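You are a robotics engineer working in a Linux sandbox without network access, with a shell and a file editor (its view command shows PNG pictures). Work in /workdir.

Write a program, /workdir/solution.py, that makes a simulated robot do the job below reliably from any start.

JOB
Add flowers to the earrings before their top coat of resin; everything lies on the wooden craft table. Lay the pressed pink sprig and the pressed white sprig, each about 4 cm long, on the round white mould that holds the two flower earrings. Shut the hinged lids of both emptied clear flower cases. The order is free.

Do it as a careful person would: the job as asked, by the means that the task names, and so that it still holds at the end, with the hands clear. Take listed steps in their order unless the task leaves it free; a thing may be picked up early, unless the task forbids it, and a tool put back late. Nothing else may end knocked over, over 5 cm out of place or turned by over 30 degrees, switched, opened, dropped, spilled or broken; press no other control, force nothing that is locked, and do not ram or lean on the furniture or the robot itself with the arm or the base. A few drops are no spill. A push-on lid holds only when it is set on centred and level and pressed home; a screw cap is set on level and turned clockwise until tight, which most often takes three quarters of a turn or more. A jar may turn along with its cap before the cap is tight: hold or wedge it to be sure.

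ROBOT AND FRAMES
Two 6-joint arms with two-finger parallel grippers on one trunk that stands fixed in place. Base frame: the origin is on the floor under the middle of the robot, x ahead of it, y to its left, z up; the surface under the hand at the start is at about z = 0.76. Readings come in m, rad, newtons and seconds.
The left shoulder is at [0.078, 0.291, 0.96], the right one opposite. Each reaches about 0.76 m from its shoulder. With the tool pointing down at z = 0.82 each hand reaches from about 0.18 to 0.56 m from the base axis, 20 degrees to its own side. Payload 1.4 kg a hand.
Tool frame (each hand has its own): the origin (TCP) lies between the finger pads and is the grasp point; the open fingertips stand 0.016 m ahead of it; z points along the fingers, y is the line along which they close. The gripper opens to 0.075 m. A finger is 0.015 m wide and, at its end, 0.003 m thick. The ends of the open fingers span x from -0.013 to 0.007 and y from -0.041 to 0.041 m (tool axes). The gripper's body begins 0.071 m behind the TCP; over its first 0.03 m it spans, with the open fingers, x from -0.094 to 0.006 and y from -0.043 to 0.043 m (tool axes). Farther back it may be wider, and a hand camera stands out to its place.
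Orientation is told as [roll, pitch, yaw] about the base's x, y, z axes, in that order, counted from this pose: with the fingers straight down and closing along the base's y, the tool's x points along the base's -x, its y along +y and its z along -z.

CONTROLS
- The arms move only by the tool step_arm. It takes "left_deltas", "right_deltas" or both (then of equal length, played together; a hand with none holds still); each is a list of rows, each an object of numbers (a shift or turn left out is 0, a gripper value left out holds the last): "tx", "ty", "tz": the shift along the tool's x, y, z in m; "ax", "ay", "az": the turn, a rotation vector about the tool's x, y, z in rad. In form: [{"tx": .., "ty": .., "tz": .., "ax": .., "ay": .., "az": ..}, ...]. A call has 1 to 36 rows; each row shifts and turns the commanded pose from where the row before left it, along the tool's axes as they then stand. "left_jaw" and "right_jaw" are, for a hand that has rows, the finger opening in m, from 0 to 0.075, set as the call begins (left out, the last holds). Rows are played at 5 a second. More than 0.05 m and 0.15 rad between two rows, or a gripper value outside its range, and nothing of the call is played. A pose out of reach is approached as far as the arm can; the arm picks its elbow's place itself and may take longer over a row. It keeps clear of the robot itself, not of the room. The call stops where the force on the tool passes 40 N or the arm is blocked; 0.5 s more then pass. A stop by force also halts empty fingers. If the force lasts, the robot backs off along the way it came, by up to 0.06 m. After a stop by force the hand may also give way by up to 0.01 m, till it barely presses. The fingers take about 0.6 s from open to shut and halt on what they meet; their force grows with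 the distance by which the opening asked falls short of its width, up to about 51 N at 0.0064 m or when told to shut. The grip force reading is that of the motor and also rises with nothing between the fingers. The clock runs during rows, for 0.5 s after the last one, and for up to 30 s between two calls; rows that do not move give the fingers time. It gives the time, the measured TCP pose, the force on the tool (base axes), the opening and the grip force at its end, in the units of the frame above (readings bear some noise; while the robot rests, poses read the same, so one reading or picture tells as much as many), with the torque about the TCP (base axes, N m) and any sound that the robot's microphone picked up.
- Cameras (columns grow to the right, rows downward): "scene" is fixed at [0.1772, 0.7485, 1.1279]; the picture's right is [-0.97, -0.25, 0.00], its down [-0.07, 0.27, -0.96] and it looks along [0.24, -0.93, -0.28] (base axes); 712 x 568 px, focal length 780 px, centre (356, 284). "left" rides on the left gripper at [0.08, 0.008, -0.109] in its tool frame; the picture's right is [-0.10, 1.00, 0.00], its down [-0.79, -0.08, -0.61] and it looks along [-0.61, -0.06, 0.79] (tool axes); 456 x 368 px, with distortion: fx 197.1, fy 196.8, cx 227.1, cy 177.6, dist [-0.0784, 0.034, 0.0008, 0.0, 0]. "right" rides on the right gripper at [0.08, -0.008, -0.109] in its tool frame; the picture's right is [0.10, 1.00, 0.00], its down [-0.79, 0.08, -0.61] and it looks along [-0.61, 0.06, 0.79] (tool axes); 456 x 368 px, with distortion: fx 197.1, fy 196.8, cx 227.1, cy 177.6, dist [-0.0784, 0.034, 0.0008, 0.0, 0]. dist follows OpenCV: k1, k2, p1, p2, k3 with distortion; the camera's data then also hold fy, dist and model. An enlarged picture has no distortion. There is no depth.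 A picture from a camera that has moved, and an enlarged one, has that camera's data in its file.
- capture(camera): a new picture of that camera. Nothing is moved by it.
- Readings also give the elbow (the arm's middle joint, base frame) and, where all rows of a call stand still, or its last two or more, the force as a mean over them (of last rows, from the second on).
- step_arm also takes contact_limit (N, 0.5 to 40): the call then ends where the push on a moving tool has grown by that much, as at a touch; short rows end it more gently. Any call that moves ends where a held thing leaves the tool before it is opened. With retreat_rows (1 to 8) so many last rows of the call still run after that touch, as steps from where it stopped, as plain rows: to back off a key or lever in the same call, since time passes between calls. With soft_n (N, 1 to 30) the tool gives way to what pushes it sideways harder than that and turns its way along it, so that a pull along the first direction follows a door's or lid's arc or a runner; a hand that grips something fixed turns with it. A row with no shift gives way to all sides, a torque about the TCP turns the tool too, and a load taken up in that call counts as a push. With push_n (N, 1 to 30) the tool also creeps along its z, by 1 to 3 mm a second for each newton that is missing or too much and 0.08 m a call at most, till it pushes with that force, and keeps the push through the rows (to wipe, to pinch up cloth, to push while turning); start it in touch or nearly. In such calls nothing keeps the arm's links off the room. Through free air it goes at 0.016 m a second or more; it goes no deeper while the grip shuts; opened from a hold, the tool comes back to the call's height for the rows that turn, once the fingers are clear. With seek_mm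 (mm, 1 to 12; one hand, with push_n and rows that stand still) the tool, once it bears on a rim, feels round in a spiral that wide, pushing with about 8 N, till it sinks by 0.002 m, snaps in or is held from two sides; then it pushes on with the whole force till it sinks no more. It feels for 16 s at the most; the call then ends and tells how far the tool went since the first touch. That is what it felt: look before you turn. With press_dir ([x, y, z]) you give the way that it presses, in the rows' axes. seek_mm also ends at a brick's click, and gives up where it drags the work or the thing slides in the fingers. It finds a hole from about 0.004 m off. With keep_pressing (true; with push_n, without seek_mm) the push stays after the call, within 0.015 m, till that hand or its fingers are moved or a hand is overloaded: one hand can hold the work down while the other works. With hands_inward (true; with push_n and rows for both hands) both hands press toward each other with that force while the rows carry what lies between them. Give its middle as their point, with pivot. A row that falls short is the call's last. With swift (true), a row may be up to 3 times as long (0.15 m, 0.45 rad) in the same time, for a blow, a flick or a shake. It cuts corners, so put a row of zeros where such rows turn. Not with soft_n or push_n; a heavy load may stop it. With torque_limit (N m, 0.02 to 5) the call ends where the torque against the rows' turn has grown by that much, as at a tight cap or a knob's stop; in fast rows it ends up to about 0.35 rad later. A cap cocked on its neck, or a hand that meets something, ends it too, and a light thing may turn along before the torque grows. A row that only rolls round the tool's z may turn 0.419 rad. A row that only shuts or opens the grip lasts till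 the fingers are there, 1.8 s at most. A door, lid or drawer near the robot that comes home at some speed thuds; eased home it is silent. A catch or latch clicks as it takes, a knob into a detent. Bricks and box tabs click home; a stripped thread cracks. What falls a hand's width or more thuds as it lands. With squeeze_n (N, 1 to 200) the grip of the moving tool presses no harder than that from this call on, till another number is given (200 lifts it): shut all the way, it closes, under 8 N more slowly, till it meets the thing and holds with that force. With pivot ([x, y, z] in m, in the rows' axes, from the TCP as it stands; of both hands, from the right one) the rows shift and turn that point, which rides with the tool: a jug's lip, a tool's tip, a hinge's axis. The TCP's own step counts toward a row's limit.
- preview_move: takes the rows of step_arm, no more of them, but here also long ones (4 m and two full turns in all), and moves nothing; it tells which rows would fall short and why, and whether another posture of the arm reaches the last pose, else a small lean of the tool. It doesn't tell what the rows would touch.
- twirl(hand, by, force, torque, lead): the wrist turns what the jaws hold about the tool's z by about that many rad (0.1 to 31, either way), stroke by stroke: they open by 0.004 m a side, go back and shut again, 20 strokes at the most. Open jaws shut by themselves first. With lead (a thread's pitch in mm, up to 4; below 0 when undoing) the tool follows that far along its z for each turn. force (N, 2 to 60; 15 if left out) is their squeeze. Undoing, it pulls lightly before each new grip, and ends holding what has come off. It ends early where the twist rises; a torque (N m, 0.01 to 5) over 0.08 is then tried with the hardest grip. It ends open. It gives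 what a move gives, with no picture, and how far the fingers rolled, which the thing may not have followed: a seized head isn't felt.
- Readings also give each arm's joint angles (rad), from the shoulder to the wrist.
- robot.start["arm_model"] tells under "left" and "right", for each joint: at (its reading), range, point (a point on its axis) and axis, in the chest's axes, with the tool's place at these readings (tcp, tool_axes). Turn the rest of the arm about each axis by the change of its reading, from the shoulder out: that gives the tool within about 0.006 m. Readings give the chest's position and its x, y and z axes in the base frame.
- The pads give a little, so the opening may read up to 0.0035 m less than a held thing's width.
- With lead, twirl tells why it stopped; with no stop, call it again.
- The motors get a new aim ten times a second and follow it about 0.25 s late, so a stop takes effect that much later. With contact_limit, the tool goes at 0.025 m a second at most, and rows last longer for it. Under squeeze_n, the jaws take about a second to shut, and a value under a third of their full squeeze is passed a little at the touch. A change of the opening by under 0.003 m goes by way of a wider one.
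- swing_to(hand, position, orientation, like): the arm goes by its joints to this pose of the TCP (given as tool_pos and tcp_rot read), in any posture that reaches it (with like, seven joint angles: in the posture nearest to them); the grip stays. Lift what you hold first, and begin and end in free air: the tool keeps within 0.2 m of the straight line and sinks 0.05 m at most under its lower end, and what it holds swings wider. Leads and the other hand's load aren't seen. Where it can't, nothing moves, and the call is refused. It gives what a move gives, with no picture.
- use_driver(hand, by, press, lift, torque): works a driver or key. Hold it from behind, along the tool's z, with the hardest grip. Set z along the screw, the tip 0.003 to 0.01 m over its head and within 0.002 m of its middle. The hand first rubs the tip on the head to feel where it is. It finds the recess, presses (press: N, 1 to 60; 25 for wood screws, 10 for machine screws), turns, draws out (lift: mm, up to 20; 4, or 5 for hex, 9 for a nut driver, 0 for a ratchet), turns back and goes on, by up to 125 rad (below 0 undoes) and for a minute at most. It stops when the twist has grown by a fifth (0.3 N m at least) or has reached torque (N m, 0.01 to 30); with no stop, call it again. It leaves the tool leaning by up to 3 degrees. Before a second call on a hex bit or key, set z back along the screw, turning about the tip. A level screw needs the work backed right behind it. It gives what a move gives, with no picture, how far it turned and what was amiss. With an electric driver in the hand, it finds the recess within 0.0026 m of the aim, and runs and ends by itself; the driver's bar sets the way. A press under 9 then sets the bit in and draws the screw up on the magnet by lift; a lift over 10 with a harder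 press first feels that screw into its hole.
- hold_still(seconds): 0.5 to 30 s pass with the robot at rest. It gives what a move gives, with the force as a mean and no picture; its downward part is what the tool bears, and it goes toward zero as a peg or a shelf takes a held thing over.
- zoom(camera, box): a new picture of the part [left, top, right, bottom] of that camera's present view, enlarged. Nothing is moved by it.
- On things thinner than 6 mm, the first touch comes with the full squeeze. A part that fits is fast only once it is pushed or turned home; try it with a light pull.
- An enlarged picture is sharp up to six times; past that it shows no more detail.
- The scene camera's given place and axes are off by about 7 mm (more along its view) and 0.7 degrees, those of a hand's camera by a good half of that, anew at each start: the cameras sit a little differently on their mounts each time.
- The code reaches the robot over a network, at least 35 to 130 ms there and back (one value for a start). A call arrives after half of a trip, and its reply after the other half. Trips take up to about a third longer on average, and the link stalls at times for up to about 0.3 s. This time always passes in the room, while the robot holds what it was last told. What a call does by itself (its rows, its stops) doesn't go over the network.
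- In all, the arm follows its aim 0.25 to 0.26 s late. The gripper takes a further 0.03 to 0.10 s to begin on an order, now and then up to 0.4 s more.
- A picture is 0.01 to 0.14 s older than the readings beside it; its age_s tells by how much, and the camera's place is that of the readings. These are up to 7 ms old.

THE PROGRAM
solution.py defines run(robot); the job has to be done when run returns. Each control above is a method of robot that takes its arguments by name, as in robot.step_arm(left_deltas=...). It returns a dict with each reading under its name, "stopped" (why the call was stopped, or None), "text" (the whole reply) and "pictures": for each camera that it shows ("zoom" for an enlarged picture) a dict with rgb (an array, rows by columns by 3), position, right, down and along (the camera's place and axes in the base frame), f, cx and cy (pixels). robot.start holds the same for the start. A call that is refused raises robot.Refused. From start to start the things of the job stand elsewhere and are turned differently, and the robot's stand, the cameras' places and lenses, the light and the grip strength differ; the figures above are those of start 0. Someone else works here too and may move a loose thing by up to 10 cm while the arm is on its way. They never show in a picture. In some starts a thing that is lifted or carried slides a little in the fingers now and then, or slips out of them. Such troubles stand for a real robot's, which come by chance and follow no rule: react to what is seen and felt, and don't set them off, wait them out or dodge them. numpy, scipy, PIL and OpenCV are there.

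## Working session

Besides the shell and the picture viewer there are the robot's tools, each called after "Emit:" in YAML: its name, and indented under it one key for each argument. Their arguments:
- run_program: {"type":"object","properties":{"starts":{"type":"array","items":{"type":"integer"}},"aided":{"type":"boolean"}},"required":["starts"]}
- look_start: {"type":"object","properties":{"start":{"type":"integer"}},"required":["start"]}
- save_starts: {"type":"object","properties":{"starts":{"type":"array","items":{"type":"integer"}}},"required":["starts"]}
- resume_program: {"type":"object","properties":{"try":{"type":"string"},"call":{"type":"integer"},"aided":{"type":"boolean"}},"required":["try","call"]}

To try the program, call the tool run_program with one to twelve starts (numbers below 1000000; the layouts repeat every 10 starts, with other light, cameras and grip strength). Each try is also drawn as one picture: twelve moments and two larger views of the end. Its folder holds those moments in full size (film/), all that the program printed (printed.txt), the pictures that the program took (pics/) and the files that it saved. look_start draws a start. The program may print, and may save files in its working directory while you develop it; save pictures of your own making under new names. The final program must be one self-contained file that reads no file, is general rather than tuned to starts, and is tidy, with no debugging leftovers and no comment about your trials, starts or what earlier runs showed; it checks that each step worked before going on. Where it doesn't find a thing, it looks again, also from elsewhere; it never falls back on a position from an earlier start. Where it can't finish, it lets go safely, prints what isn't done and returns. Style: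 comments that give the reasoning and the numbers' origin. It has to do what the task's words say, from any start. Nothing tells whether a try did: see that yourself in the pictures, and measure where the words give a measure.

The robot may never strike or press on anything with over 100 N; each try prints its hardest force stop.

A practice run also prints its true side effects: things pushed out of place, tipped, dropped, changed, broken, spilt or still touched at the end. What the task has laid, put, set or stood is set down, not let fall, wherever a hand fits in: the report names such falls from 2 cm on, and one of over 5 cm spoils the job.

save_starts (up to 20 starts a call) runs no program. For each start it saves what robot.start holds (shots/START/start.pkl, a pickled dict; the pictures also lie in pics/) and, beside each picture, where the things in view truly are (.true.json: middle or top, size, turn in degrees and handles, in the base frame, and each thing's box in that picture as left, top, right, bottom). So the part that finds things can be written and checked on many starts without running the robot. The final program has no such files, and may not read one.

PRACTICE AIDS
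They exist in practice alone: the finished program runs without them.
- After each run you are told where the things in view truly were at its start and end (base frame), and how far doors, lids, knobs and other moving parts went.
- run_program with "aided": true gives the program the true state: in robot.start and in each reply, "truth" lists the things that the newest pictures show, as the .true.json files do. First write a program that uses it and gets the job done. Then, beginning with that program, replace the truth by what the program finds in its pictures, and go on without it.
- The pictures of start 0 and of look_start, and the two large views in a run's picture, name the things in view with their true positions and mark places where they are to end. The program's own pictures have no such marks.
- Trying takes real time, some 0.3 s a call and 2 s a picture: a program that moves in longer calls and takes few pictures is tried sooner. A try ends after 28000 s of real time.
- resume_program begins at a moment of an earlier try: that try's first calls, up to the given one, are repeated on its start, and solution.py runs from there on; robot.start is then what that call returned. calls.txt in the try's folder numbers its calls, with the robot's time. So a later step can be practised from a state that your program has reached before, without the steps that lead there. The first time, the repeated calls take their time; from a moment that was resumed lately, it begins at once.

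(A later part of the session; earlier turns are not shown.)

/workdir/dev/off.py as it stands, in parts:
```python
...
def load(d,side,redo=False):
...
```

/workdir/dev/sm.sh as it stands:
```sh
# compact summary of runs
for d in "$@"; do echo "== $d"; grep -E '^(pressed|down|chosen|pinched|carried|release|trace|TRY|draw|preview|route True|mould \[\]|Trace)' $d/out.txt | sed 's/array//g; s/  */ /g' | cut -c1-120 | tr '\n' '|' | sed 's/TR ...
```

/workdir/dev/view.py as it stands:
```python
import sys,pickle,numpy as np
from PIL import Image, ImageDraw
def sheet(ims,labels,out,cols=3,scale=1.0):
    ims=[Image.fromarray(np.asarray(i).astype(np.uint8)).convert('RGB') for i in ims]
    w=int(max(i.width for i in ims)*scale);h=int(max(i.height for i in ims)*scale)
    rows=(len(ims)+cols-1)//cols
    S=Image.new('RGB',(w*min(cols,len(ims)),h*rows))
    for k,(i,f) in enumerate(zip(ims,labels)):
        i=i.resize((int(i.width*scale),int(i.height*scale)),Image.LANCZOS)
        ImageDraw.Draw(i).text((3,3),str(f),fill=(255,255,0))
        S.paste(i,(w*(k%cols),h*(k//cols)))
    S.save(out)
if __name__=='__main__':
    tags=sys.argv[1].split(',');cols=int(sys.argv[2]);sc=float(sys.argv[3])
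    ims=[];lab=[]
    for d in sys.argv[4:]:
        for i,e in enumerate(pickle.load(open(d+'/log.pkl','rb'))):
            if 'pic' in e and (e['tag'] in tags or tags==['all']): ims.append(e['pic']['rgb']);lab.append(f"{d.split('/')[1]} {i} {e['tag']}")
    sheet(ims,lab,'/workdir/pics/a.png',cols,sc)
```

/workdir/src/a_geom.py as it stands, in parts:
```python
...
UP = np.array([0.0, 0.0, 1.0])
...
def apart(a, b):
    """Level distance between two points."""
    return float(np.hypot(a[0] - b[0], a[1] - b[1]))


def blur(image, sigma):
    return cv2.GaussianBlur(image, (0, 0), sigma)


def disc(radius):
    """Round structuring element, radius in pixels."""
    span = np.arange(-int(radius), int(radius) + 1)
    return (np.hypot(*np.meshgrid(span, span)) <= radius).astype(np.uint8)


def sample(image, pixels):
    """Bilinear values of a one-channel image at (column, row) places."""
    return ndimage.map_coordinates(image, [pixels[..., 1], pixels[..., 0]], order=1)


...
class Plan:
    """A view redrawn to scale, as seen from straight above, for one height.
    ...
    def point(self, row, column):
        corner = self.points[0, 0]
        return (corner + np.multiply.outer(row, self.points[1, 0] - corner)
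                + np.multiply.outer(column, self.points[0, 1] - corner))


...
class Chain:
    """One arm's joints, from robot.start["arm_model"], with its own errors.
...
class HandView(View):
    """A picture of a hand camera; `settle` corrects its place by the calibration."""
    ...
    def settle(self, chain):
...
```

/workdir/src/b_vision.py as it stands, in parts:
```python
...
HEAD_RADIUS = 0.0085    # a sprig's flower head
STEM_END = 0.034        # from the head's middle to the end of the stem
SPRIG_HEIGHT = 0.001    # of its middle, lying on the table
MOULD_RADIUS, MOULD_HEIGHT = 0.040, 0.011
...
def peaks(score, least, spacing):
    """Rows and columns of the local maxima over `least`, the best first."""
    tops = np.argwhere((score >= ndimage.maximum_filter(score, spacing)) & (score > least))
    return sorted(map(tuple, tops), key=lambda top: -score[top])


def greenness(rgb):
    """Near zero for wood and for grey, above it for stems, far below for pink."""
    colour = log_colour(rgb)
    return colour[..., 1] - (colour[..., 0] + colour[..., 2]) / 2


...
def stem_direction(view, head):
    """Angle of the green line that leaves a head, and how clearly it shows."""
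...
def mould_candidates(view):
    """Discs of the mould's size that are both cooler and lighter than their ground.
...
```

Emit:
run_program:
  starts: [0,2,3,5]
  aided: true

```text
start 0: the program ran to its end; ended at 467 s after 433 calls; force stops 0; side effects: mould was pushed out of place; the machine was left at fault (overflow mould); picture: runs/014_start0/film.png
truly, at the start (base frame, m): pressed sprig middle [0.289, -0.282, 0.761], turned -4.0 degrees; round silicone mould middle [0.5, -0.3, 0.765], turned -90.0 degrees; pressed sprig middle [0.441, -0.214, 0.761], turned 122.0 degrees; pink flower case lid middle [0.49, 0.105, 0.803], turned to 110.0 degrees (shut 0.0, open 125.0); white flower case lid middle [0.485, 0.205, 0.803], turned to 110.0 degrees (shut 0.0, open 125.0); tweezers middle [0.47, -0.078, 0.764], turned 7.0 degrees; tweezer leaf middle [0.461, -0.074, 0.764], turned to -0.0 degrees (shut 0.0, open 5.0); flower dish middle [0.455, -0.005, 0.767], turned -90.0 degrees; white flower case middle [0.445, 0.205, 0.767], turned -90.0 degrees; pink flower case middle [0.45, 0.105, 0.767], turned -90.0 degrees; agate palette middle [0.507, -0.219, 0.763], turned -90.0 degrees; flower earring middle [0.505, -0.282, 0.769], turned -90.0 degrees; teardrop mould middle [0.48, 0.31, 0.764], turned -90.0 degrees; flower earring middle [0.502, -0.318, 0.769], turned -90.0 degrees; nozzle collar middle [0.565, -0.301, 0.779], turned 48.0 degrees; silicone spatula middle [0.581, 0.317, 0.764], turned -20.0 degrees
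truly, at the end (base frame, m): pressed sprig middle [0.476, -0.267, 0.775], turned -78.0 degrees; round silicone mould middle [0.491, -0.243, 0.769], turned -130.0 degrees; pressed sprig middle [0.499, -0.269, 0.773], turned -106.0 degrees; pink flower case lid middle [0.49, 0.105, 0.803], turned to 110.0 degrees (shut 0.0, open 125.0); white flower case lid middle [0.485, 0.205, 0.803], turned to 110.0 degrees (shut 0.0, open 125.0); teardrop mould middle [0.48, 0.31, 0.764], turned -90.0 degrees; flower earring middle [0.48, -0.258, 0.772], turned -138.0 degrees; white flower case middle [0.445, 0.205, 0.767], turned -90.0 degrees; pointed cap middle [0.47, -0.465, 0.784], turned -90.0 degrees; flower earring middle [0.506, -0.233, 0.774], turned -130.0 degrees; agate palette middle [0.501, -0.191, 0.763], turned -89.0 degrees; pink flower case middle [0.45, 0.105, 0.767], turned -90.0 degrees; nozzle collar middle [0.565, -0.301, 0.779], turned 48.0 degrees; silicone spatula middle [0.581, 0.317, 0.764], turned -20.0 degrees; tweezers middle [0.47, -0.078, 0.764], turned 7.0 degrees; tweezer leaf middle [0.461, -0.074, 0.764], turned to -0.0 degrees (shut 0.0, open 5.0)
truly, parts that move: pink flower case lid turns from 0 (shut) to 125 (open) degrees: 110 at the start, 110 to 110 on the way, 110 at the end; white flower case lid turns from 0 (shut) to 125 (open) degrees: 110 at the start, 110 to 110 on the way, 110 at the end; tweezer leaf turns from 0 (shut) to 5 (open) degrees: -0 at the start, -0 to -0 on the way, -0 at the end; stop key slides from 0 (shut) to 2 (open) mm: -0 at the start, -0 to -0 on the way, -0 at the end; torch button slides from 0 (shut) to 2 (open) mm: -0 at the start, -0 to -0 on the way, -0 at the end; two minute key slides from 0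 (shut) to 2 (open) mm: -0 at the start, -0 to -0 on the way, -0 at the end; sixty second key slides from 0 (shut) to 2 (open) mm: -0 at the start, -0 to -0 on the way, -0 at the end; thirty second key slides from 0 (shut) to 2 (open) mm: -0 at the start, -0 to -0 on the way, -0 at the end
Not done: the pink sprig is not seen lying on the mould; the white sprig is not seen lying on the mould

start 2: the program ran to its end; ended at 261 s after 236 calls; force stops 0; side effects: none; picture: runs/014_start2/film.png
truly, at the start (base frame, m): pressed sprig middle [0.317, -0.283, 0.761], turned -140.0 degrees; round silicone mould middle [0.5, -0.3, 0.765], turned -90.0 degrees; pressed sprig middle [0.361, -0.273, 0.761], turned 5.0 degrees; pink flower case lid middle [0.49, 0.105, 0.803], turned to 110.0 degrees (shut 0.0, open 125.0); white flower case lid middle [0.485, 0.205, 0.803], turned to 110.0 degrees (shut 0.0, open 125.0); white flower case middle [0.445, 0.205, 0.767], turned -90.0 degrees; pink flower case middle [0.45, 0.105, 0.767], turned -90.0 degrees; tweezers middle [0.47, -0.078, 0.764], turned 7.0 degrees; tweezer leaf middle [0.461, -0.074, 0.764], turned to -0.0 degrees (shut 0.0, open 5.0); agate palette middle [0.507, -0.219, 0.763], turned -90.0 degrees; flower earring middle [0.505, -0.282, 0.769], turned -90.0 degrees; teardrop mould middle [0.48, 0.31, 0.764], turned -90.0 degrees; flower dish middle [0.455, -0.005, 0.767], turned -90.0 degrees; flower earring middle [0.502, -0.318, 0.769], turned -90.0 degrees; nozzle collar middle [0.565, -0.301, 0.779], turned 48.0 degrees; silicone spatula middle [0.581, 0.317, 0.764], turned -20.0 degrees
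truly, at the end (base frame, m): pressed sprig middle [0.496, -0.282, 0.772], turned -158.0 degrees; round silicone mould middle [0.499, -0.3, 0.765], turned -91.0 degrees; pressed sprig middle [0.505, -0.316, 0.772], turned 4.0 degrees; pink flower case lid middle [0.49, 0.105, 0.803], turned to 110.0 degrees (shut 0.0, open 125.0); white flower case lid middle [0.485, 0.205, 0.803], turned to 110.0 degrees (shut 0.0, open 125.0); teardrop mould middle [0.48, 0.31, 0.764], turned -90.0 degrees; white flower case middle [0.445, 0.205, 0.767], turned -90.0 degrees; flower earring middle [0.5, -0.318, 0.769], turned -91.0 degrees; flower earring middle [0.504, -0.282, 0.769], turned -91.0 degrees; pointed cap middle [0.47, -0.465, 0.784], turned -90.0 degrees; agate palette middle [0.507, -0.219, 0.763], turned -90.0 degrees; pink flower case middle [0.45, 0.105, 0.767], turned -90.0 degrees; nozzle collar middle [0.565, -0.301, 0.779], turned 48.0 degrees; silicone spatula middle [0.581, 0.317, 0.764], turned -20.0 degrees; finished ring middle [0.465, -0.557, 0.765], turned -70.0 degrees; tweezers middle [0.47, -0.078, 0.764], turned 7.0 degrees
truly, parts that move: pink flower case lid turns from 0 (shut) to 125 (open) degrees: 110 at the start, 110 to 110 on the way, 110 at the end; white flower case lid turns from 0 (shut) to 125 (open) degrees: 110 at the start, 110 to 110 on the way, 110 at the end; tweezer leaf turns from 0 (shut) to 5 (open) degrees: -0 at the start, -0 to -0 on the way, -0 at the end; torch button slides from 0 (shut) to 2 (open) mm: -0 at the start, -0 to -0 on the way, -0 at the end; stop key slides from 0 (shut) to 2 (open) mm: -0 at the start, -0 to -0 on the way, -0 at the end; two minute key slides from 0 (shut) to 2 (open) mm: -0 at the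 start, -0 to -0 on the way, -0 at the end; sixty second key slides from 0 (shut) to 2 (open) mm: -0 at the start, -0 to -0 on the way, -0 at the end
Not done: the white sprig is not seen lying on the mould

start 3: the program ran to its end; ended at 163 s after 145 calls; force stops 0; side effects: none; picture: runs/014_start3/film.png
truly, at the start (base frame, m): pressed sprig middle [0.384, -0.294, 0.761], turned 103.0 degrees; round silicone mould middle [0.5, -0.35, 0.765], turned -90.0 degrees; pressed sprig middle [0.271, -0.189, 0.761], turned 137.0 degrees; pink flower case lid middle [0.49, 0.055, 0.803], turned to 110.0 degrees (shut 0.0, open 125.0); white flower case lid middle [0.485, 0.155, 0.803], turned to 110.0 degrees (shut 0.0, open 125.0); pink flower case middle [0.45, 0.055, 0.767], turned -90.0 degrees; white flower case middle [0.445, 0.155, 0.767], turned -90.0 degrees; flower dish middle [0.455, -0.055, 0.767], turned -90.0 degrees; tweezer leaf middle [0.461, -0.124, 0.764], turned to -0.0 degrees (shut 0.0, open 5.0); tweezers middle [0.47, -0.128, 0.764], turned 7.0 degrees; teardrop mould middle [0.48, 0.26, 0.764], turned -90.0 degrees; agate palette middle [0.507, -0.269, 0.763], turned -90.0 degrees; flower earring middle [0.505, -0.332, 0.769], turned -90.0 degrees; silicone spatula middle [0.581, 0.267, 0.764], turned -20.0 degrees; flower earring middle [0.502, -0.368, 0.769], turned -90.0 degrees; thirty second key middle [0.698, 0.082, 0.847], slid to -0.0 (shut 0.0, open 0.002)
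truly, at the end (base frame, m): pressed sprig middle [0.504, -0.368, 0.772], turned 169.0 degrees; round silicone mould middle [0.5, -0.351, 0.765], turned -90.0 degrees; pressed sprig middle [0.5, -0.338, 0.772], turned 176.0 degrees; pink flower case lid middle [0.49, 0.055, 0.803], turned to 110.0 degrees (shut 0.0, open 125.0); white flower case lid middle [0.485, 0.155, 0.803], turned to 110.0 degrees (shut 0.0, open 125.0); flower earring middle [0.505, -0.334, 0.769], turned -90.0 degrees; flower earring middle [0.502, -0.369, 0.769], turned -90.0 degrees; teardrop mould middle [0.48, 0.26, 0.764], turned -90.0 degrees; agate palette middle [0.507, -0.269, 0.763], turned -90.0 degrees; white flower case middle [0.445, 0.155, 0.767], turned -90.0 degrees; pointed cap middle [0.47, -0.515, 0.784], turned -90.0 degrees; tweezers middle [0.47, -0.128, 0.764], turned 7.0 degrees; tweezer leaf middle [0.461, -0.124, 0.764], turned to -0.0 degrees (shut 0.0, open 5.0); nozzle collar middle [0.565, -0.351, 0.779], turned 48.0 degrees; silicone spatula middle [0.581, 0.267, 0.764], turned -20.0 degrees; flower dish middle [0.455, -0.055, 0.767], turned -90.0 degrees
truly, parts that move: pink flower case lid turns from 0 (shut) to 125 (open) degrees: 110 at the start, 110 to 110 on the way, 110 at the end; white flower case lid turns from 0 (shut) to 125 (open) degrees: 110 at the start, 110 to 110 on the way, 110 at the end; tweezer leaf turns from 0 (shut) to 5 (open) degrees: -0 at the start, -0 to -0 on the way, -0 at the end; thirty second key slides from 0 (shut) to 2 (open) mm: -0 at the start, -0 to -0 on the way, -0 at the end; torch button slides from 0 (shut) to 2 (open) mm: -0 at the start, -0 to -0 on the way, -0 at the end
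Done.

start 5: the program ran to its end; ended at 216 s after 182 calls; force stops 0; side effects: none; picture: runs/014_start5/film.png
truly, at the start (base frame, m): pressed sprig middle [0.415, -0.008, 0.761], turned -43.0 degrees; round silicone mould middle [0.55, -0.25, 0.765], turned -90.0 degrees; pressed sprig middle [0.468, -0.242, 0.761], turned -81.0 degrees; pink flower case lid middle [0.54, 0.155, 0.803], turned to 110.0 degrees (shut 0.0, open 125.0); white flower case lid middle [0.535, 0.255, 0.803], turned to 110.0 degrees (shut 0.0, open 125.0); tweezers middle [0.52, -0.028, 0.764], turned 7.0 degrees; tweezer leaf middle [0.511, -0.024, 0.764], turned to -0.0 degrees (shut 0.0, open 5.0); flower dish middle [0.505, 0.045, 0.767], turned -90.0 degrees; pink flower case middle [0.5, 0.155, 0.767], turned -90.0 degrees; agate palette middle [0.557, -0.169, 0.763], turned -90.0 degrees; white flower case middle [0.495, 0.255, 0.767], turned -90.0 degrees; flower earring middle [0.555, -0.232, 0.769], turned -90.0 degrees; flower earring middle [0.552, -0.268, 0.769], turned -90.0 degrees; nozzle collar middle [0.615, -0.251, 0.779], turned 48.0 degrees; teardrop mould middle [0.53, 0.36, 0.764], turned -90.0 degrees; pointed cap middle [0.52, -0.415, 0.784], turned -90.0 degrees
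truly, at the end (base frame, m): pressed sprig middle [0.544, -0.235, 0.772], turned -121.0 degrees; round silicone mould middle [0.553, -0.248, 0.765], turned -91.0 degrees; pressed sprig middle [0.506, -0.241, 0.765], turned -79.0 degrees; pink flower case lid middle [0.54, 0.155, 0.803], turned to 110.0 degrees (shut 0.0, open 125.0); white flower case lid middle [0.535, 0.255, 0.803], turned to 110.0 degrees (shut 0.0, open 125.0); white flower case middle [0.495, 0.255, 0.767], turned -90.0 degrees; pointed cap middle [0.52, -0.415, 0.784], turned -90.0 degrees; teardrop mould middle [0.53, 0.36, 0.764], turned -90.0 degrees; flower earring middle [0.554, -0.266, 0.769], turned -91.0 degrees; pink flower case middle [0.5, 0.155, 0.767], turned -90.0 degrees; flower earring middle [0.558, -0.23, 0.769], turned -91.0 degrees; agate palette middle [0.557, -0.169, 0.763], turned -90.0 degrees; trinket dish middle [0.515, -0.525, 0.767], turned -90.0 degrees; finished ring middle [0.515, -0.542, 0.765], turned -10.0 degrees; nozzle collar middle [0.615, -0.251, 0.779], turned 48.0 degrees; silicone spatula middle [0.631, 0.367, 0.764], turned -20.0 degrees
truly, parts that move: pink flower case lid turns from 0 (shut) to 125 (open) degrees: 110 at the start, 110 to 110 on the way, 110 at the end; white flower case lid turns from 0 (shut) to 125 (open) degrees: 110 at the start, 110 to 110 on the way, 110 at the end; tweezer leaf turns from 0 (shut) to 5 (open) degrees: -0 at the start, -0 to -0 on the way, -0 at the end; stop key slides from 0 (shut) to 2 (open) mm: -0 at the start, -0 to -0 on the way, -0 at the end; torch button slides from 0 (shut) to 2 (open) mm: -0 at the start, -0 to -0 on the way, -0 at the end
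Not done: the white sprig is not seen lying on the mould
```

```bash
cd /workdir && sh dev/sm.sh runs/014_* | sed 's/preview right hand would fall short[^|]*/PV/g' | cut -c1-520
```

```text
== runs/014_start0

TRY pink 0 False|chosen 0.1 wrist -10 lean 0.0|down True [ 1.6 -0.3 -0.2]|pinched True 0.0156 20.0 None|chosen 0.6 wrist -28 lean 0.0|
TRY-offset -1|carried True 0.0156 None|release True [ 2.6 -0.4 1.3]|trace 0.98 (([-0.0036, 0.0039]), 3)|
TRY white 0 False|chosen 0.7 wrist -75 lean 0.0|down True [ 0.6 -0.4 -0. ]|pinched True 0.016 20.7 None|chosen 0.0 wrist -2 lean 0.0|carried False 0.013 None|release False [ 1.8 -2.3 25.9]|trace 0.98 (([0.0023, 0.0005]), 0)|trace 0.52 (([-0.0055, -0.0079]), 3)|
TRY pink 1 True|draw [-0.046 -0.039 0. ]|chosen 0.7 wrist -60 lean 0.0|trace 0.99 (([ 0.0027, -0.0007]), 0)|down True [ 0.7 -0.6 -1.1]|trace 0.52 (([-0.0043, -0.0079]), 3)|
TRY white 1 False|chosen 1.0 wrist 117 lean 0.0|down True [-0.1 -0.2 0. ]|pinched False 0.0133 0.0 None|
TRY pink 2 False|draw [-0.03 -0.052 0. ]|chosen 0.5 wrist -60 lean 0.0|down False [ 1.7 -3.4 12.5]|
TRY white 2 False|chosen 0.7 wrist 81 lean 0.0|down True [-1. -0.4 0.3]|pinched True 0.0157 19.8 None|chosen 0.4 wrist -28 lean 0.0|carried True 0.0157 None|release True [ 1.1 -2.1 4. ]|trace 0.97 (([0.0022, 0.0039]), 6)|
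TRY pink 3 False|draw [-0.03 -0.052 0. ]|chosen 0.5 wrist -60 lean 0.0|down False [ 1.2 0.2 14.2]|trace 0.93 (([ 0.0084, -0.0136]), 0)|
TRY white 3 True|chosen 8.1 wrist 15 lean 0.0|trace 0.84 (([ 0.0012, -0.0018]), 0)|down True [0.3 0.3 2. ]|pinched True 0.0157 19.5 None|chosen 0.4 wrist -13 lean 0.0|carried True 0.0157 None|release True [ 3.2 -0.6 2.4]|mould [] 63|trace 0.98 (([0. , 0.0107]), -12)|
TRY pink 4 False|draw [-0.01 -0.059 0. ]|chosen 0.0 wrist 0 lean 0.0|down False [ 3.4 1.8 14.4]|mould [] 75|trace 0.99 (([-0.0004, -0.0031]), 9)|
TRY pink 5 False|draw [-0.01 -0.059 0. ]|chosen 0.0 wrist 0 lean 0.0|down False [3.4 1. 8.2]|mould [] 87|trace 0.98 (([0.0017, 0.0007]), -3)|
TRY pink 6 False|draw [ 0.02 -0.035 0. ]|chosen 0.3 wrist -30 lean 0.0|down True [-1.9 1.9 -2.7]|mould [] 99|trace 0.56 (([ 0.0184, -0.0046]), 18)|
TRY white 4 False|trace 0.57 (([ 0.0187, -0.0042]), 18)|
== runs/014_start2

TRY pink 0 False|chosen 0.3 wrist 36 lean 0.0|
TRY white 0 False|chosen 0.0 wrist -3 lean 0.0|down True [ 1.1 0.3 -1.9]|pinched True 0.0156 21.7 None|chosen 0.2 wrist 2 lean 0.0|
TRY-offset -1|carried True 0.0156 None|release True [-0.2 -2.1 1.3]|trace 0.99 (([-0.0027, 0.0018]), 6)|
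TRY pink 1 False|chosen 0.6 wrist 70 lean 0.0|down True [-0.5 -0.2 -0.7]|pinched True 0.0158 22.4 None|chosen 0.0 wrist -2 lean 0.0|carried False 0.0126 None|release False [-0.7 -0.9 24.7]|trace 0.97 (([-0.0004, 0.0009]), 0)|trace 0.54 (([-0.0059, -0.009 ]), 0)|
TRY white 1 True|draw [-0.02 0. 0. ]|chosen 0.5 wrist -60 lean 0.0|trace 0.99 (([-0.0005, -0.0018]), -3)|down True [ 1.6 0.4 -2.6]|trace 0.52 (([-0.0047, -0.0087]), 0)|
TRY pink 2 False|chosen 0.5 wrist 57 lean 0.0|down True [-0.4 -1. -1.3]|pinched True 0.0152 10.7 None|chosen 0.0 wrist -2 lean 0.0|carried True 0.0152 None|release True [-0. -0.5 1. ]|trace 0.99 (([-0.004 , -0.0011]), 24)|
TRY white 2 False|trace 0.99 (([ 0.0002, -0.0006]), 0)|
== runs/014_start3

TRY pink 0 False|chosen 0.7 wrist -82 lean 0.0|down True [ 0.3 -1.4 -0.2]|pinched True 0.0156 19.4 None|chosen 0.0 wrist 2 lean 0.0|
TRY-offset 1|carried True 0.0156 None|release True [ 1.8 -0.2 1.3]|trace 0.98 (([0.0034, 0.0001]), 27)|
TRY white 0 False|chosen 0.7 wrist -78 lean 0.0|down True [-0.1 -0.7 0.6]|pinched True 0.0153 19.6 None|chosen 0.0 wrist -2 lean 0.0|carried False 0.0131 None|release False [ 1.9 2.6 25.1]|trace 0.99 (([ 0.0007, -0.0003]), 3)|trace 0.53 (([-0.0074, -0.0134]), 9)|
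TRY pink 1 True|chosen 2.3 wrist 31 lean 0.0|trace 0.99 (([-0.0004, 0.0018]), 0)|down True [0.4 1.1 0.4]|pinched True 0.0156 24.2 None|chosen 0.0 wrist 2 lean 0.0|carried True 0.0156 None|release True [ 2.3 -1.4 0.7]|trace 0.52 (([-0.0086, -0.014 ]), 9)|trace 0.98 (([ 0.0003, -0.0016]), -3)|
TRY white 1 False|chosen 0.2 wrist -26 lean 0.0|down True [ 0.3 0.1 -0. ]|pinched True 0.0158 25.2 None|chosen 0.0 wrist -2 lean 0.0|carried True 0.0158 None|release True [-0.2 0.1 0.6]|trace 0.96 (([-0.0001, 0.0009]), 0)|trace 0.91 (([-0.0038, -0.0023]), 6)|
== runs/014_start5

TRY pink 0 False|chosen 0.7 wrist -83 lean 0.0|down True [-0.4 -0.6 2.1]|pinched True 0.0158 28.6 None|chosen 1.0 wrist -88 lean 0.0|
TRY-offset -1|carried True 0.0158 None|release True [1.4 0.8 0.1]|trace 0.99 (([-0.0037, 0.0015]), 6)|
TRY white 0 False|chosen 0.8 wrist -87 lean 0.0|down True [-0.3 1.2 -0.6]|pinched True 0.0156 33.4 None|chosen 1.4 wrist -103 lean 0.0|carried False 0.0126 None|release False [-1.5 4. 27.4]|trace 0.99 (([ 0.0004, -0.0002]), 0)|trace 0.45 (([-0.0219, -0.003 ]), -36)|
TRY pink 1 True|chosen 3.4 wrist -44 lean 0.0|trace 0.99 (([-0.0005, -0.0023]), -3)|down True [ 1.6 -1.1 -0.6]|pinched True 0.0147 21.6 None|chosen 1.1 wrist -105 lean 0.0|carried True 0.0147 None|release True [1.2 1.1 0.5]|trace 0.47 (([-0.0315, 0.0115]), -30)|trace 0.96 (([ 0.0009, -0.0003]), 18)|
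TRY white 1 False|trace 0.65 (([-0.0284, 0.0142]), -27)|trace 0.96 (([ 0.0007, -0. ]), 0)|
```

```bash
cd /workdir && grep -E "^(mould|TRY|draw|sprig|down|  scene)" runs/014_start0/out.txt | sed 's/array//g; s/  */ /g' | cut -c1-90 | tr '\n' '|' | sed 's/TRY/\nTRY/g' | cut -c1-420; echo; grep -nE "^TRY|  pic" runs/014_start0/out.txt | sed 's/^[0-9]*: *//; s/pic //' | tr '\n' ' ' | cut -c1-1500; cat dev/vi.py
```

```text
mould [(0.39, ([ 0.5129, -0.3032, 0.771 ]))] 10|
TRY pink 0 False|sprig pink [ 0.3128 -0.2842 0.761 ] 0.447 174 0.138|sprig pink [ 0.3129 -0.2851 0.761 ] 0.534 174 0.181|down True [ 1.6 -0.3 -0.2]|
TRY-offset -1|mould [(0.34, ([ 0.5141, -0.3014, 0.771 ]))] 15|mould [(0.36, ([ 0.5131, -0.3024, 0.771 ]))] 16|
TRY white 0 False|sprig white [ 0.4462 -0.2042 0.761 ] 0.177 299 0.118|sprig white [ 0.4464 -0.2043 0.761 ] 0.209 299 0.142|down True [ 0.6 -0.4 -0. ]| scene 22 [('pressprig', [0.475, -0.262, 0.769], 123.0, 23)]|mould [(0.39, ([ 0.511 , -0.3049, 0.771 ]))] 23|
TRY pink 1 True|draw [-0.046 -0.039 0. ]|down True [ 0.7 -0.6 -1.1]|mould [(0.36, ([ 0.5116, -0.3024, 0.771 ]))] 27|
TRY white 1 False|sprig white [ 0.4784 -0.2541 0.761 ] 0.173 303 0.097|sprig white [ 0.4778 -0.2519 0.761 ] 0.167 293 0.11|down True [-0.1 -0.2 0. ]|mould [(0.37, ([ 0.5114, -0.3034, 0.771 ]))] 35|
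TRY pink 2 False|sprig pink [ 0.5291 -0.3369 0.761 ] 0.325 150 0.094|draw [-0.03 -0.052 0. ]|sprig pink [ 0.5305 -0.3437 0.761 ] 0.34 144 0.115|down False [ 1.7 -3.4 12.5]|mould [(0.36, ([ 0.5084, -0.2996, 0.771 ]))] 42|
TRY white 2 False|sprig white [ 0.4678 -0.2553 0.761 ] 0.184 267 0.143|sprig white [ 0.4688 -0.2543 0.761 ] 0.189 268 0.153|down True [-1. -0.4 0.3]|mould [(0.31, ([ 0.5082, -0.3023, 0.771 ]))] 49|mould [(0.36, ([ 0.5094, -0.299 , 0.771 ]))] 50|
TRY pink 3 False|sprig pink [ 0.5262 -0.3354 0.761 ] 0.307 148 0.089|draw [-0.03 -0.052 0. ]|sprig pink [ 0.5266 -0.3416 0.761 ] 0.344 142 0.12|down False [ 1.2 0.2 14.2]|mould [(0.33, ([ 0.516 , -0.2963, 0.771 ]))] 58|
TRY white 3 True|down True [0.3 0.3 2. ]|mould [(0.13, ([ 0.5083, -0.2765, 0.771 ]))] 62|mould [] 63|mould [(0.22, ([ 0.5063, -0.2553, 0.771 ]))] 65|
TRY pink 4 False|sprig pink [ 0.5091 -0.2937 0.761 ] 0.286 125 0.1|draw [-0.01 -0.059 0. ]|sprig pink [ 0.5114 -0.293 0.761 ] 0.319 126 0.125|down False [ 3.4 1.8 14.4]|mould [] 75|mould [(0.22, ([ 0.5027, -0.2544, 0.771 ]))] 77|
TRY pink 5 False|sprig pink [ 0.508 -0.2933 0.761 ] 0.164 130 0.089|draw [-0.01 -0.059 0. ]|sprig pink [ 0.5118 -0.2932 0.761 ] 0.183 132 0.12|down False [3.4 1. 8.2]|mould [] 87|mould [(0.24, ([ 0.4966, -0.2502, 0.771 ]))] 89|
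TRY pink 6 False|sprig pink [ 0.4994 -0.2879 0.761 ] 0.159 124 0.093|draw [ 0.02 -0.035 0. ]|sprig pink [ 0.5019 -0.293 0.761 ] 0.29 124 0.115|down True [-1.9 1.9 -2.7]|mould [] 99|mould [(0.18, ([ 0.506 , -0.2423, 0.771 ]))] 101|
TRY white 4 False|sprig white [ 0.4758 -0.2339 0.761 ] 0.165 305 0.007|sprig white [ 0.479 -0.225 0.761] 0.164 232 0.001|mould [(0.21, ([ 0.5054, -0.2435, 0.771 ]))] 154|

1 get_bearings 2 get_bearings 3 get_bearings 4 get_bearings 5 get_bearings 6 get_bearings 7 get_bearings 8 get_bearings 9 get_bearings 10 see_mould 11 search TRY pink 0 False 12 look_closer 13 search 14 come_down_on TRY-offset -1 15 see_mould 16 see_mould 17 search 18 inspect TRY white 0 False 19 look_closer 20 search 21 come_down_on 23 see_mould 24 search 25 inspect TRY pink 1 True 26 come_down_on 27 see_mould 28 search 29 inspect TRY white 1 False 30 look_closer 31 search 32 look_closer 33 search 34 come_down_on 35 see_mould 36 search TRY pink 2 False 37 look_closer 38 search 39 look_closer 40 search 41 come_down_on 42 see_mould 43 search TRY white 2 False 44 look_closer 45 search 46 look_closer 47 search 48 come_down_on 49 see_mould 50 see_mould 51 search 52 inspect TRY pink 3 False 53 look_closer 54 search 55 look_closer 56 search 57 come_down_on 58 see_mould 59 search 60 inspect TRY white 3 True 61 come_down_on 62 see_mould 63 see_mould 64 search 65 see_mould 66 search 67 inspect TRY pink 4 False 68 look_closer 69 search 70 look_closer 71 search 72 look_closer 73 search 74 come_down_on 75 see_mould 76 search 77 see_mould 78 search 79 inspect TRY pink 5 False 80 look_closer 81 search 82 look_closer 83 search 84 look_closer 85 search 86 come_down_on 87 see_mould 88 search 89 see_mould 90 search 91 inspect TRY pink 6 False 92 look_closer 93 search 94 look_closer 95 search 96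 look_closer 97 search 98 come_down_on 99 see_mould 100 search 101 see_mould 102 search 103 inspect T
import sys,pickle
sys.path.insert(0,'dev')
from view import sheet
import cv2
ims=[];lab=[]
for a in sys.argv[3:]:
    if a.startswith('runs'): L=pickle.load(open(a+'/log.pkl','rb'));d=a;continue
    r=[int(x) for x in a.split('-')]
    for i in range(r[0],r[-1]+1):
        ims.append(cv2.resize(L[i]['pic']['rgb'],(456,370),interpolation=cv2.INTER_AREA));lab.append(f"{d[5:]} {i} {L[i]['tag']}")
sheet(ims,lab,'pics/a.png',int(sys.argv[1]),float(sys.argv[2]))
```

```bash
cd /workdir && python3 dev/vi.py 4 0.8 runs/014_start0 25 26 29 34 48 52 57 60 61 62 67 runs/014_start5 25
```

```text
(no output)
```

View /workdir/pics/a.png

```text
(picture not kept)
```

```bash
cd /workdir && cat dev/t10.py | head -40; cat dev/off.py; cat dev/view.py; ls runs | tr '\n' ' '
```

```text
exec(open('dev/off.py').read())
note=lambda *a:None
ims=[];lab=[]
for d in sys.argv[1:]:
    L=pickle.load(open(d+'/log.pkl','rb'));ch=Chain(L[0]['r'],'right')
    I=[i for i,e in enumerate(L) if e['tag']=='see_mould'][:1]+[i for i,e in enumerate(L) if e['tag']=='inspect'][1:2]
    for i in I:
        e=L[i];ch.errors=e['errors'];v=HandView(e['pic'],e['r'],'right').settle(ch)
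        m=mould_candidates(v)[0][1]
        R=[];t=time.time()
        for a in np.radians([0,90,180,270]):
            trace_sprig(v,Sprig(m.place+0.001*UP-0.02*heading(a),a),0.03,[]);R.append(tuple(TRACE))
        R.sort(key=lambda r:-r[0]);R=R[:1];R2=[]
        for a in np.radians([0,90,180,270]):
            trace_sprig(v,Sprig(m.place+0.001*UP-0.02*heading(a),a),0.03,[R[0][1]]);R2.append(tuple(TRACE))
        R.append(max(R2,key=lambda r:r[0]))
        im=v.rgb.copy()
        for s,f in R:
            for p in v.project(f.outline()[[0,1,2,3,4,5,6,7,15]]): cv2.circle(im,tuple(p.astype(int)),2,(0,0,255),-1)
        ims.append(im);lab.append(f'{d[9:]} {i} '+' '.join(f'{s:.2f}' for s,f in R))
print(time.time()-t)
sheet(ims,lab,'pics/a.png',4,0.8)
import sys,pickle,glob,time,os
sys.path.insert(0,'/workdir/dev')
from view import sheet
def note(*a): print(*a)
for f in sorted(glob.glob('/workdir/src/[ab]_*.py')): exec(compile(open(f).read(),f,'exec'))
np.set_printoptions(precision=4,suppress=True,linewidth=200)
def truth_of(L):
    T={}
    for e in L:
        for t in (e.get('truth') or e['r'].get('truth') or []): T[(t['name'],tuple(t['centre']))]=t
    return list(T.values())
def load(d,side,redo=False):
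    L=pickle.load(open(d+'/log.pkl','rb'));ch=Chain(L[0]['r'],side)
    V=[(e['tag'],HandView(e['pic'],e['r'],side).settle(ch)) for e in L if e.get('cam')==side]
    fn=f'{d}/cal_{side}.npy'
    if redo or not os.path.exists(fn):
        t=time.time();ok=calibrate(ch,[v for t_,v in V if t_=='ba'],[v for t_,v in V if t_=='tips'][0]);np.save(fn,ch.errors);print(d,side,ok,round(time.time()-t,1))
    ch.errors=np.load(fn)
    for t,v in V:v.settle(ch)
    return ch,V,truth_of(L)
import sys,pickle,numpy as np
from PIL import Image, ImageDraw
def sheet(ims,labels,out,cols=3,scale=1.0):
    ims=[Image.fromarray(np.asarray(i).astype(np.uint8)).convert('RGB') for i in ims]
    w=int(max(i.width for i in ims)*scale);h=int(max(i.height for i in ims)*scale)
    rows=(len(ims)+cols-1)//cols
    S=Image.new('RGB',(w*min(cols,len(ims)),h*rows))
    for k,(i,f) in enumerate(zip(ims,labels)):
        i=i.resize((int(i.width*scale),int(i.height*scale)),Image.LANCZOS)
        ImageDraw.Draw(i).text((3,3),str(f),fill=(255,255,0))
        S.paste(i,(w*(k%cols),h*(k//cols)))
    S.save(out)
if __name__=='__main__':
    tags=sys.argv[1].split(',');cols=int(sys.argv[2]);sc=float(sys.argv[3])
    ims=[];lab=[]
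    for d in sys.argv[4:]:
        for i,e in enumerate(pickle.load(open(d+'/log.pkl','rb'))):
            if 'pic' in e and (e['tag'] in tags or tags==['all']): ims.append(e['pic']['rgb']);lab.append(f"{d.split('/')[1]} {i} {e['tag']}")
    sheet(ims,lab,'/workdir/pics/a.png',cols,sc)
002_start0 003_start0 003_start10 003_start3 004_start0 004_start1 004_start2 004_start3 004_start4 004_start5 004_start7 004_start9 005_start0 006_start0 006_start1 006_start3 006_start5 007_start0 007_start6 007_start8 008_start2 008_start3 008_start4 008_start5 008_start6 008_start9 009_start9 010_start9 011_start20 011_start21 011_start24 011_start25 011_start27 011_start28 012_start1 012_start4 012_start5 012_start7 013_start4 013_start5 013_start7 014_start0 014_start2 014_start3 014_start5 
```

```bash
cd /workdir && cat > dev/t11.py <<'EOF'
exec(open('dev/off.py').read())
note=lambda *a:None
D=[]
for d in sorted(glob.glob('runs/00[89]_*')+glob.glob('runs/01[0-9]_*')):
    L=pickle.load(open(d+'/log.pkl','rb'));ch=Chain(L[0]['r'],'right')
    for i,e in enumerate(L):
        if e.get('cam')=='right' and e['tag'] in('see_mould','inspect','look_closer','come_down_on'):
            D.append((d[5:],i,e['tag'],e['pic'],{k:v for k,v in e['r'].items() if k!='truth'},e['errors'],{k:L[0]['r'][k] for k in('arm_model','chest position','chest axes')}))
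pickle.dump(D,open('dev/mp.pkl','wb'));print(len(D))
EOF
python3 dev/t11.py && cat > dev/mp.py <<'EOF'
exec(open('dev/off.py').read())
note=lambda *a:None
D=pickle.load(open('dev/mp.pkl','rb'))
def getv(e):
    ch=Chain(e[6],'right');ch.errors=e[5];return HandView(e[3],e[4],'right').settle(ch)
EOF
cat > dev/t12.py <<'EOF'
exec(open('dev/mp.py').read())
last={}
for e in D:
    if e[2]=='inspect': last[e[0].split('_')[1]]=e
ims=[];lab=[]
for k,e in last.items():
    v=getv(e);m=mould_candidates(v)[0][1]
    p=Plan(v,m.place+0.001*UP,0.05,0.0004)
    g=blur(greenness(p.rgb),1.5);r=np.linalg.norm(p.points-m.place,axis=2)
    g0=np.median(g[r<0.038]);print(k,round(g0,3),round(np.median(g[(r>0.044)&p.seen]),3))
    ims.append(np.hstack([p.rgb,cv2.applyColorMap(np.clip(128+(g-g0)*700,0,255).astype(np.uint8),cv2.COLORMAP_JET)[...,::-1]]));lab.append(e[0])
sheet(ims[:12],lab[:12],'pics/a.png',3,1)
EOF
python3 dev/t12.py
```

```text
483
start2 -0.018 -0.038
start3 0.022 0.019
start4 0.015 -0.007
start5 0.008 -0.007
start6 0.018 0.013
start9 0.015 0.014
start20 0.02 0.016
start21 0.008 0.01
start24 0.006 -0.009
start25 0.015 0.004
start27 0.016 0.001
start28 0.012 0.002
start1 0.03 0.011
start7 0.007 -0.018
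start0 0.021 0.01
```

View /workdir/pics/a.png

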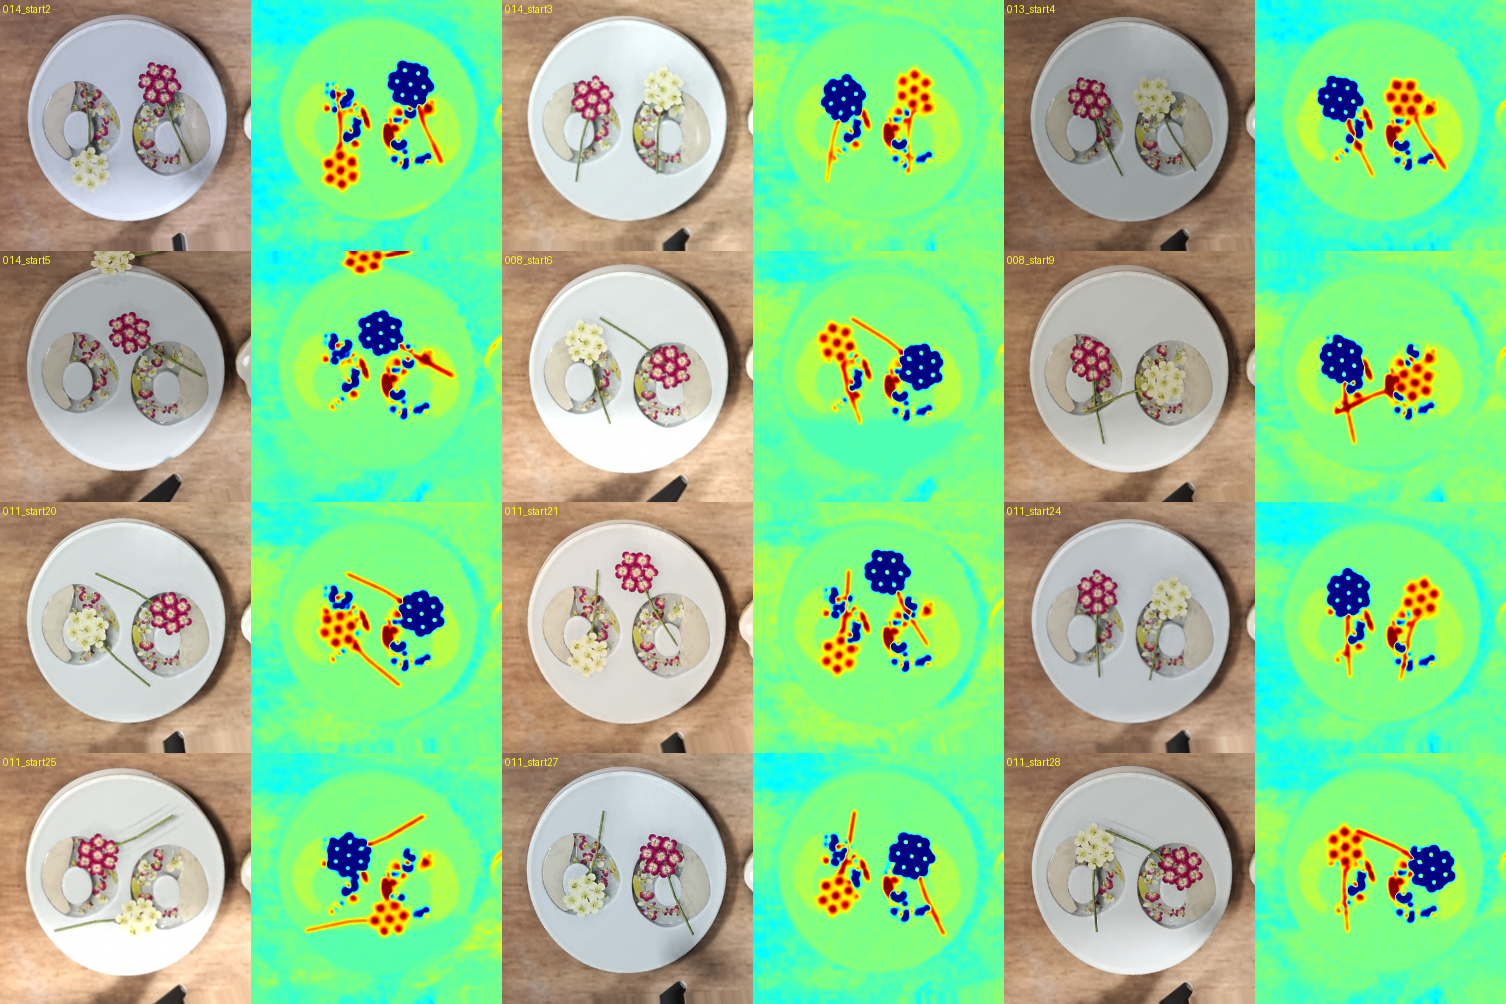

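```bash
cd /workdir && cat > dev/t13.py <<'EOF'
exec(open('dev/mp.py').read())
def stem_dir2(view, head, offs):
    plan = Plan(view, head, STEM_END + 0.004, 0.0003)
    green = blur(greenness(plan.rgb), 1.5)
    angles = np.radians(np.arange(0.0, 360.0))
    along = np.stack([np.sin(angles), np.cos(angles)], -1)[:, None]     # (column, row)
    across = along[..., ::-1] * [1, -1] * 0.002 / plan.cell
    radii = np.linspace(HEAD_RADIUS + 0.003, STEM_END - 0.003, 20)[:, None] / plan.cell
    line = len(green) // 2 + along * radii+np.multiply.outer(offs,across)
    ridge = sample(green, line) - np.maximum(np.maximum(sample(green, line + across),sample(green, line - across)),np.median(green))
    score = np.median(ridge * sample(plan.seen.astype(np.float32), line), -1).max(0)
    return angles[np.argmax(score)], score.max()
def heads(v,m,colour):
    plan=Plan(v,m.place+SPRIG_HEIGHT*UP,MOULD_RADIUS+0.02,0.0005)
    g=blur(greenness(plan.rgb),1.5);g-=np.median(g[plan.seen])
    x=np.clip(-g/0.1-1 if colour=='pink' else g/0.03-1,-1,1)*plan.seen
    k=disc(15).astype(np.float32);s=cv2.filter2D(x.astype(np.float32),-1,k/k.sum(),borderType=cv2.BORDER_CONSTANT)
    return [(s[t],plan.point(*t)) for t in peaks(s,-0.9,31)[:2]]
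R=[]
for e in D:
    if e[2] not in('inspect','see_mould') or e[4]['right_width']<0.05: continue
    v=getv(e);c=mould_candidates(v)
    if not c: continue
    m=c[0][1]
    for col in('pink','white'):
        for j,(s,p) in enumerate(heads(v,m,col)):
            R.append((col,j,s,stem_direction(v,p)[1],stem_dir2(v,p,[0.])[1],stem_dir2(v,p,[-1,-.5,0,.5,1])[1],e[0],e[1],e[2],apart(p,m.place)))
pickle.dump(R,open('/tmp/R.pkl','wb'))
for col in('pink','white'):
    S=np.array([r[2:6] for r in R if r[0]==col])
    print(col,np.histogram(S[:,0],np.arange(-0.2,1.01,0.1))[0])
    for nm,sel in(('hi',S[:,0]>0.5),('lo',S[:,0]<=0.5)):
        print(nm,sel.sum());print(np.percentile(S[sel,1:],[0,2,10,50,90,98,100],axis=0).T.round(3))
print([(r[0],round(float(r[2]),2),r[6],r[7],round(r[9],3)) for r in R if 0.3<r[2]<0.7])
EOF
python3 dev/t13.py
```

```text
pink [ 21  25  91   0   1   1   1   3   1   3 132   2]
hi 141
[[0.034 0.039 0.053 0.086 0.117 0.136 0.144]
 [0.034 0.039 0.053 0.086 0.115 0.133 0.138]
 [0.042 0.048 0.058 0.091 0.125 0.139 0.145]]
lo 241
[[0.    0.    0.    0.001 0.003 0.004 0.065]
 [0.    0.    0.    0.    0.002 0.003 0.065]
 [0.    0.    0.    0.001 0.003 0.004 0.069]]
white [ 19  42 110  64  39  14   1   1   1   8  15  68]
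hi 93
[[0.025 0.04  0.053 0.088 0.126 0.155 0.165]
 [0.025 0.04  0.053 0.087 0.124 0.155 0.162]
 [0.05  0.05  0.059 0.099 0.137 0.168 0.193]]
lo 289
[[ 0.     0.     0.001  0.003  0.08   0.309  0.63 ]
 [-0.     0.     0.     0.001  0.015  0.023  0.043]
 [ 0.     0.     0.     0.005  0.021  0.037  0.098]]
[('white', 0.5, '008_start3', 42, 0.023), ('white', 0.38, '012_start1', 31, 0.009), ('white', 0.32, '012_start1', 33, 0.009), ('white', 0.4, '012_start1', 38, 0.009), ('white', 0.34, '012_start1', 40, 0.009), ('white', 0.3, '012_start4', 18, 0.024), ('white', 0.32, '012_start4', 25, 0.024), ('white', 0.66, '014_start0', 29, 0.06), ('white', 0.36, '014_start0', 65, 0.047), ('white', 0.32, '014_start0', 77, 0.047), ('pink', 0.56, '014_start0', 87, 0.038), ('pink', 0.65, '014_start0', 89, 0.039), ('pink', 0.32, '014_start0', 101, 0.042), ('white', 0.3, '014_start0', 101, 0.054), ('pink', 0.55, '014_start0', 103, 0.042), ('pink', 0.44, '014_start0', 154, 0.041), ('white', 0.43, '014_start0', 154, 0.054), ('pink', 0.59, '014_start0', 156, 0.042), ('white', 0.37, '014_start0', 156, 0.055), ('white', 0.3, '014_start5', 28, 0.023), ('white', 0.32, '014_start5', 30, 0.024), ('white', 0.32, '014_start5', 71, 0.024), ('white', 0.33, '014_start5', 73, 0.024)]
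```

```bash
cd /workdir && cat > dev/t14.py <<'EOF'
exec(open('dev/mp.py').read())
R=pickle.load(open('/tmp/R.pkl','rb'))
W=sorted([r for r in R if r[0]=='white' and r[2]>0.37 and r[9]<0.04],key=lambda r:r[2])[:6]
ims=[];lab=[]
for r in W:
    e=[e for e in D if e[0]==r[6] and e[1]==r[7]][0]
    v=getv(e);m=mould_candidates(v)[0][1]
    p=Plan(v,m.place+0.001*UP,0.05,0.0004)
    g=blur(greenness(p.rgb),1.5);g0=np.median(g)
    ims.append(np.hstack([p.rgb,cv2.applyColorMap(np.clip(128+(g-g0)*700,0,255).astype(np.uint8),cv2.COLORMAP_JET)[...,::-1]]));lab.append(f'{e[0]} {r[2]:.2f} {r[5]:.3f}')
sheet(ims,lab,'pics/a.png',3,1)
EOF
python3 dev/t14.py
```

```text
(no output)
```

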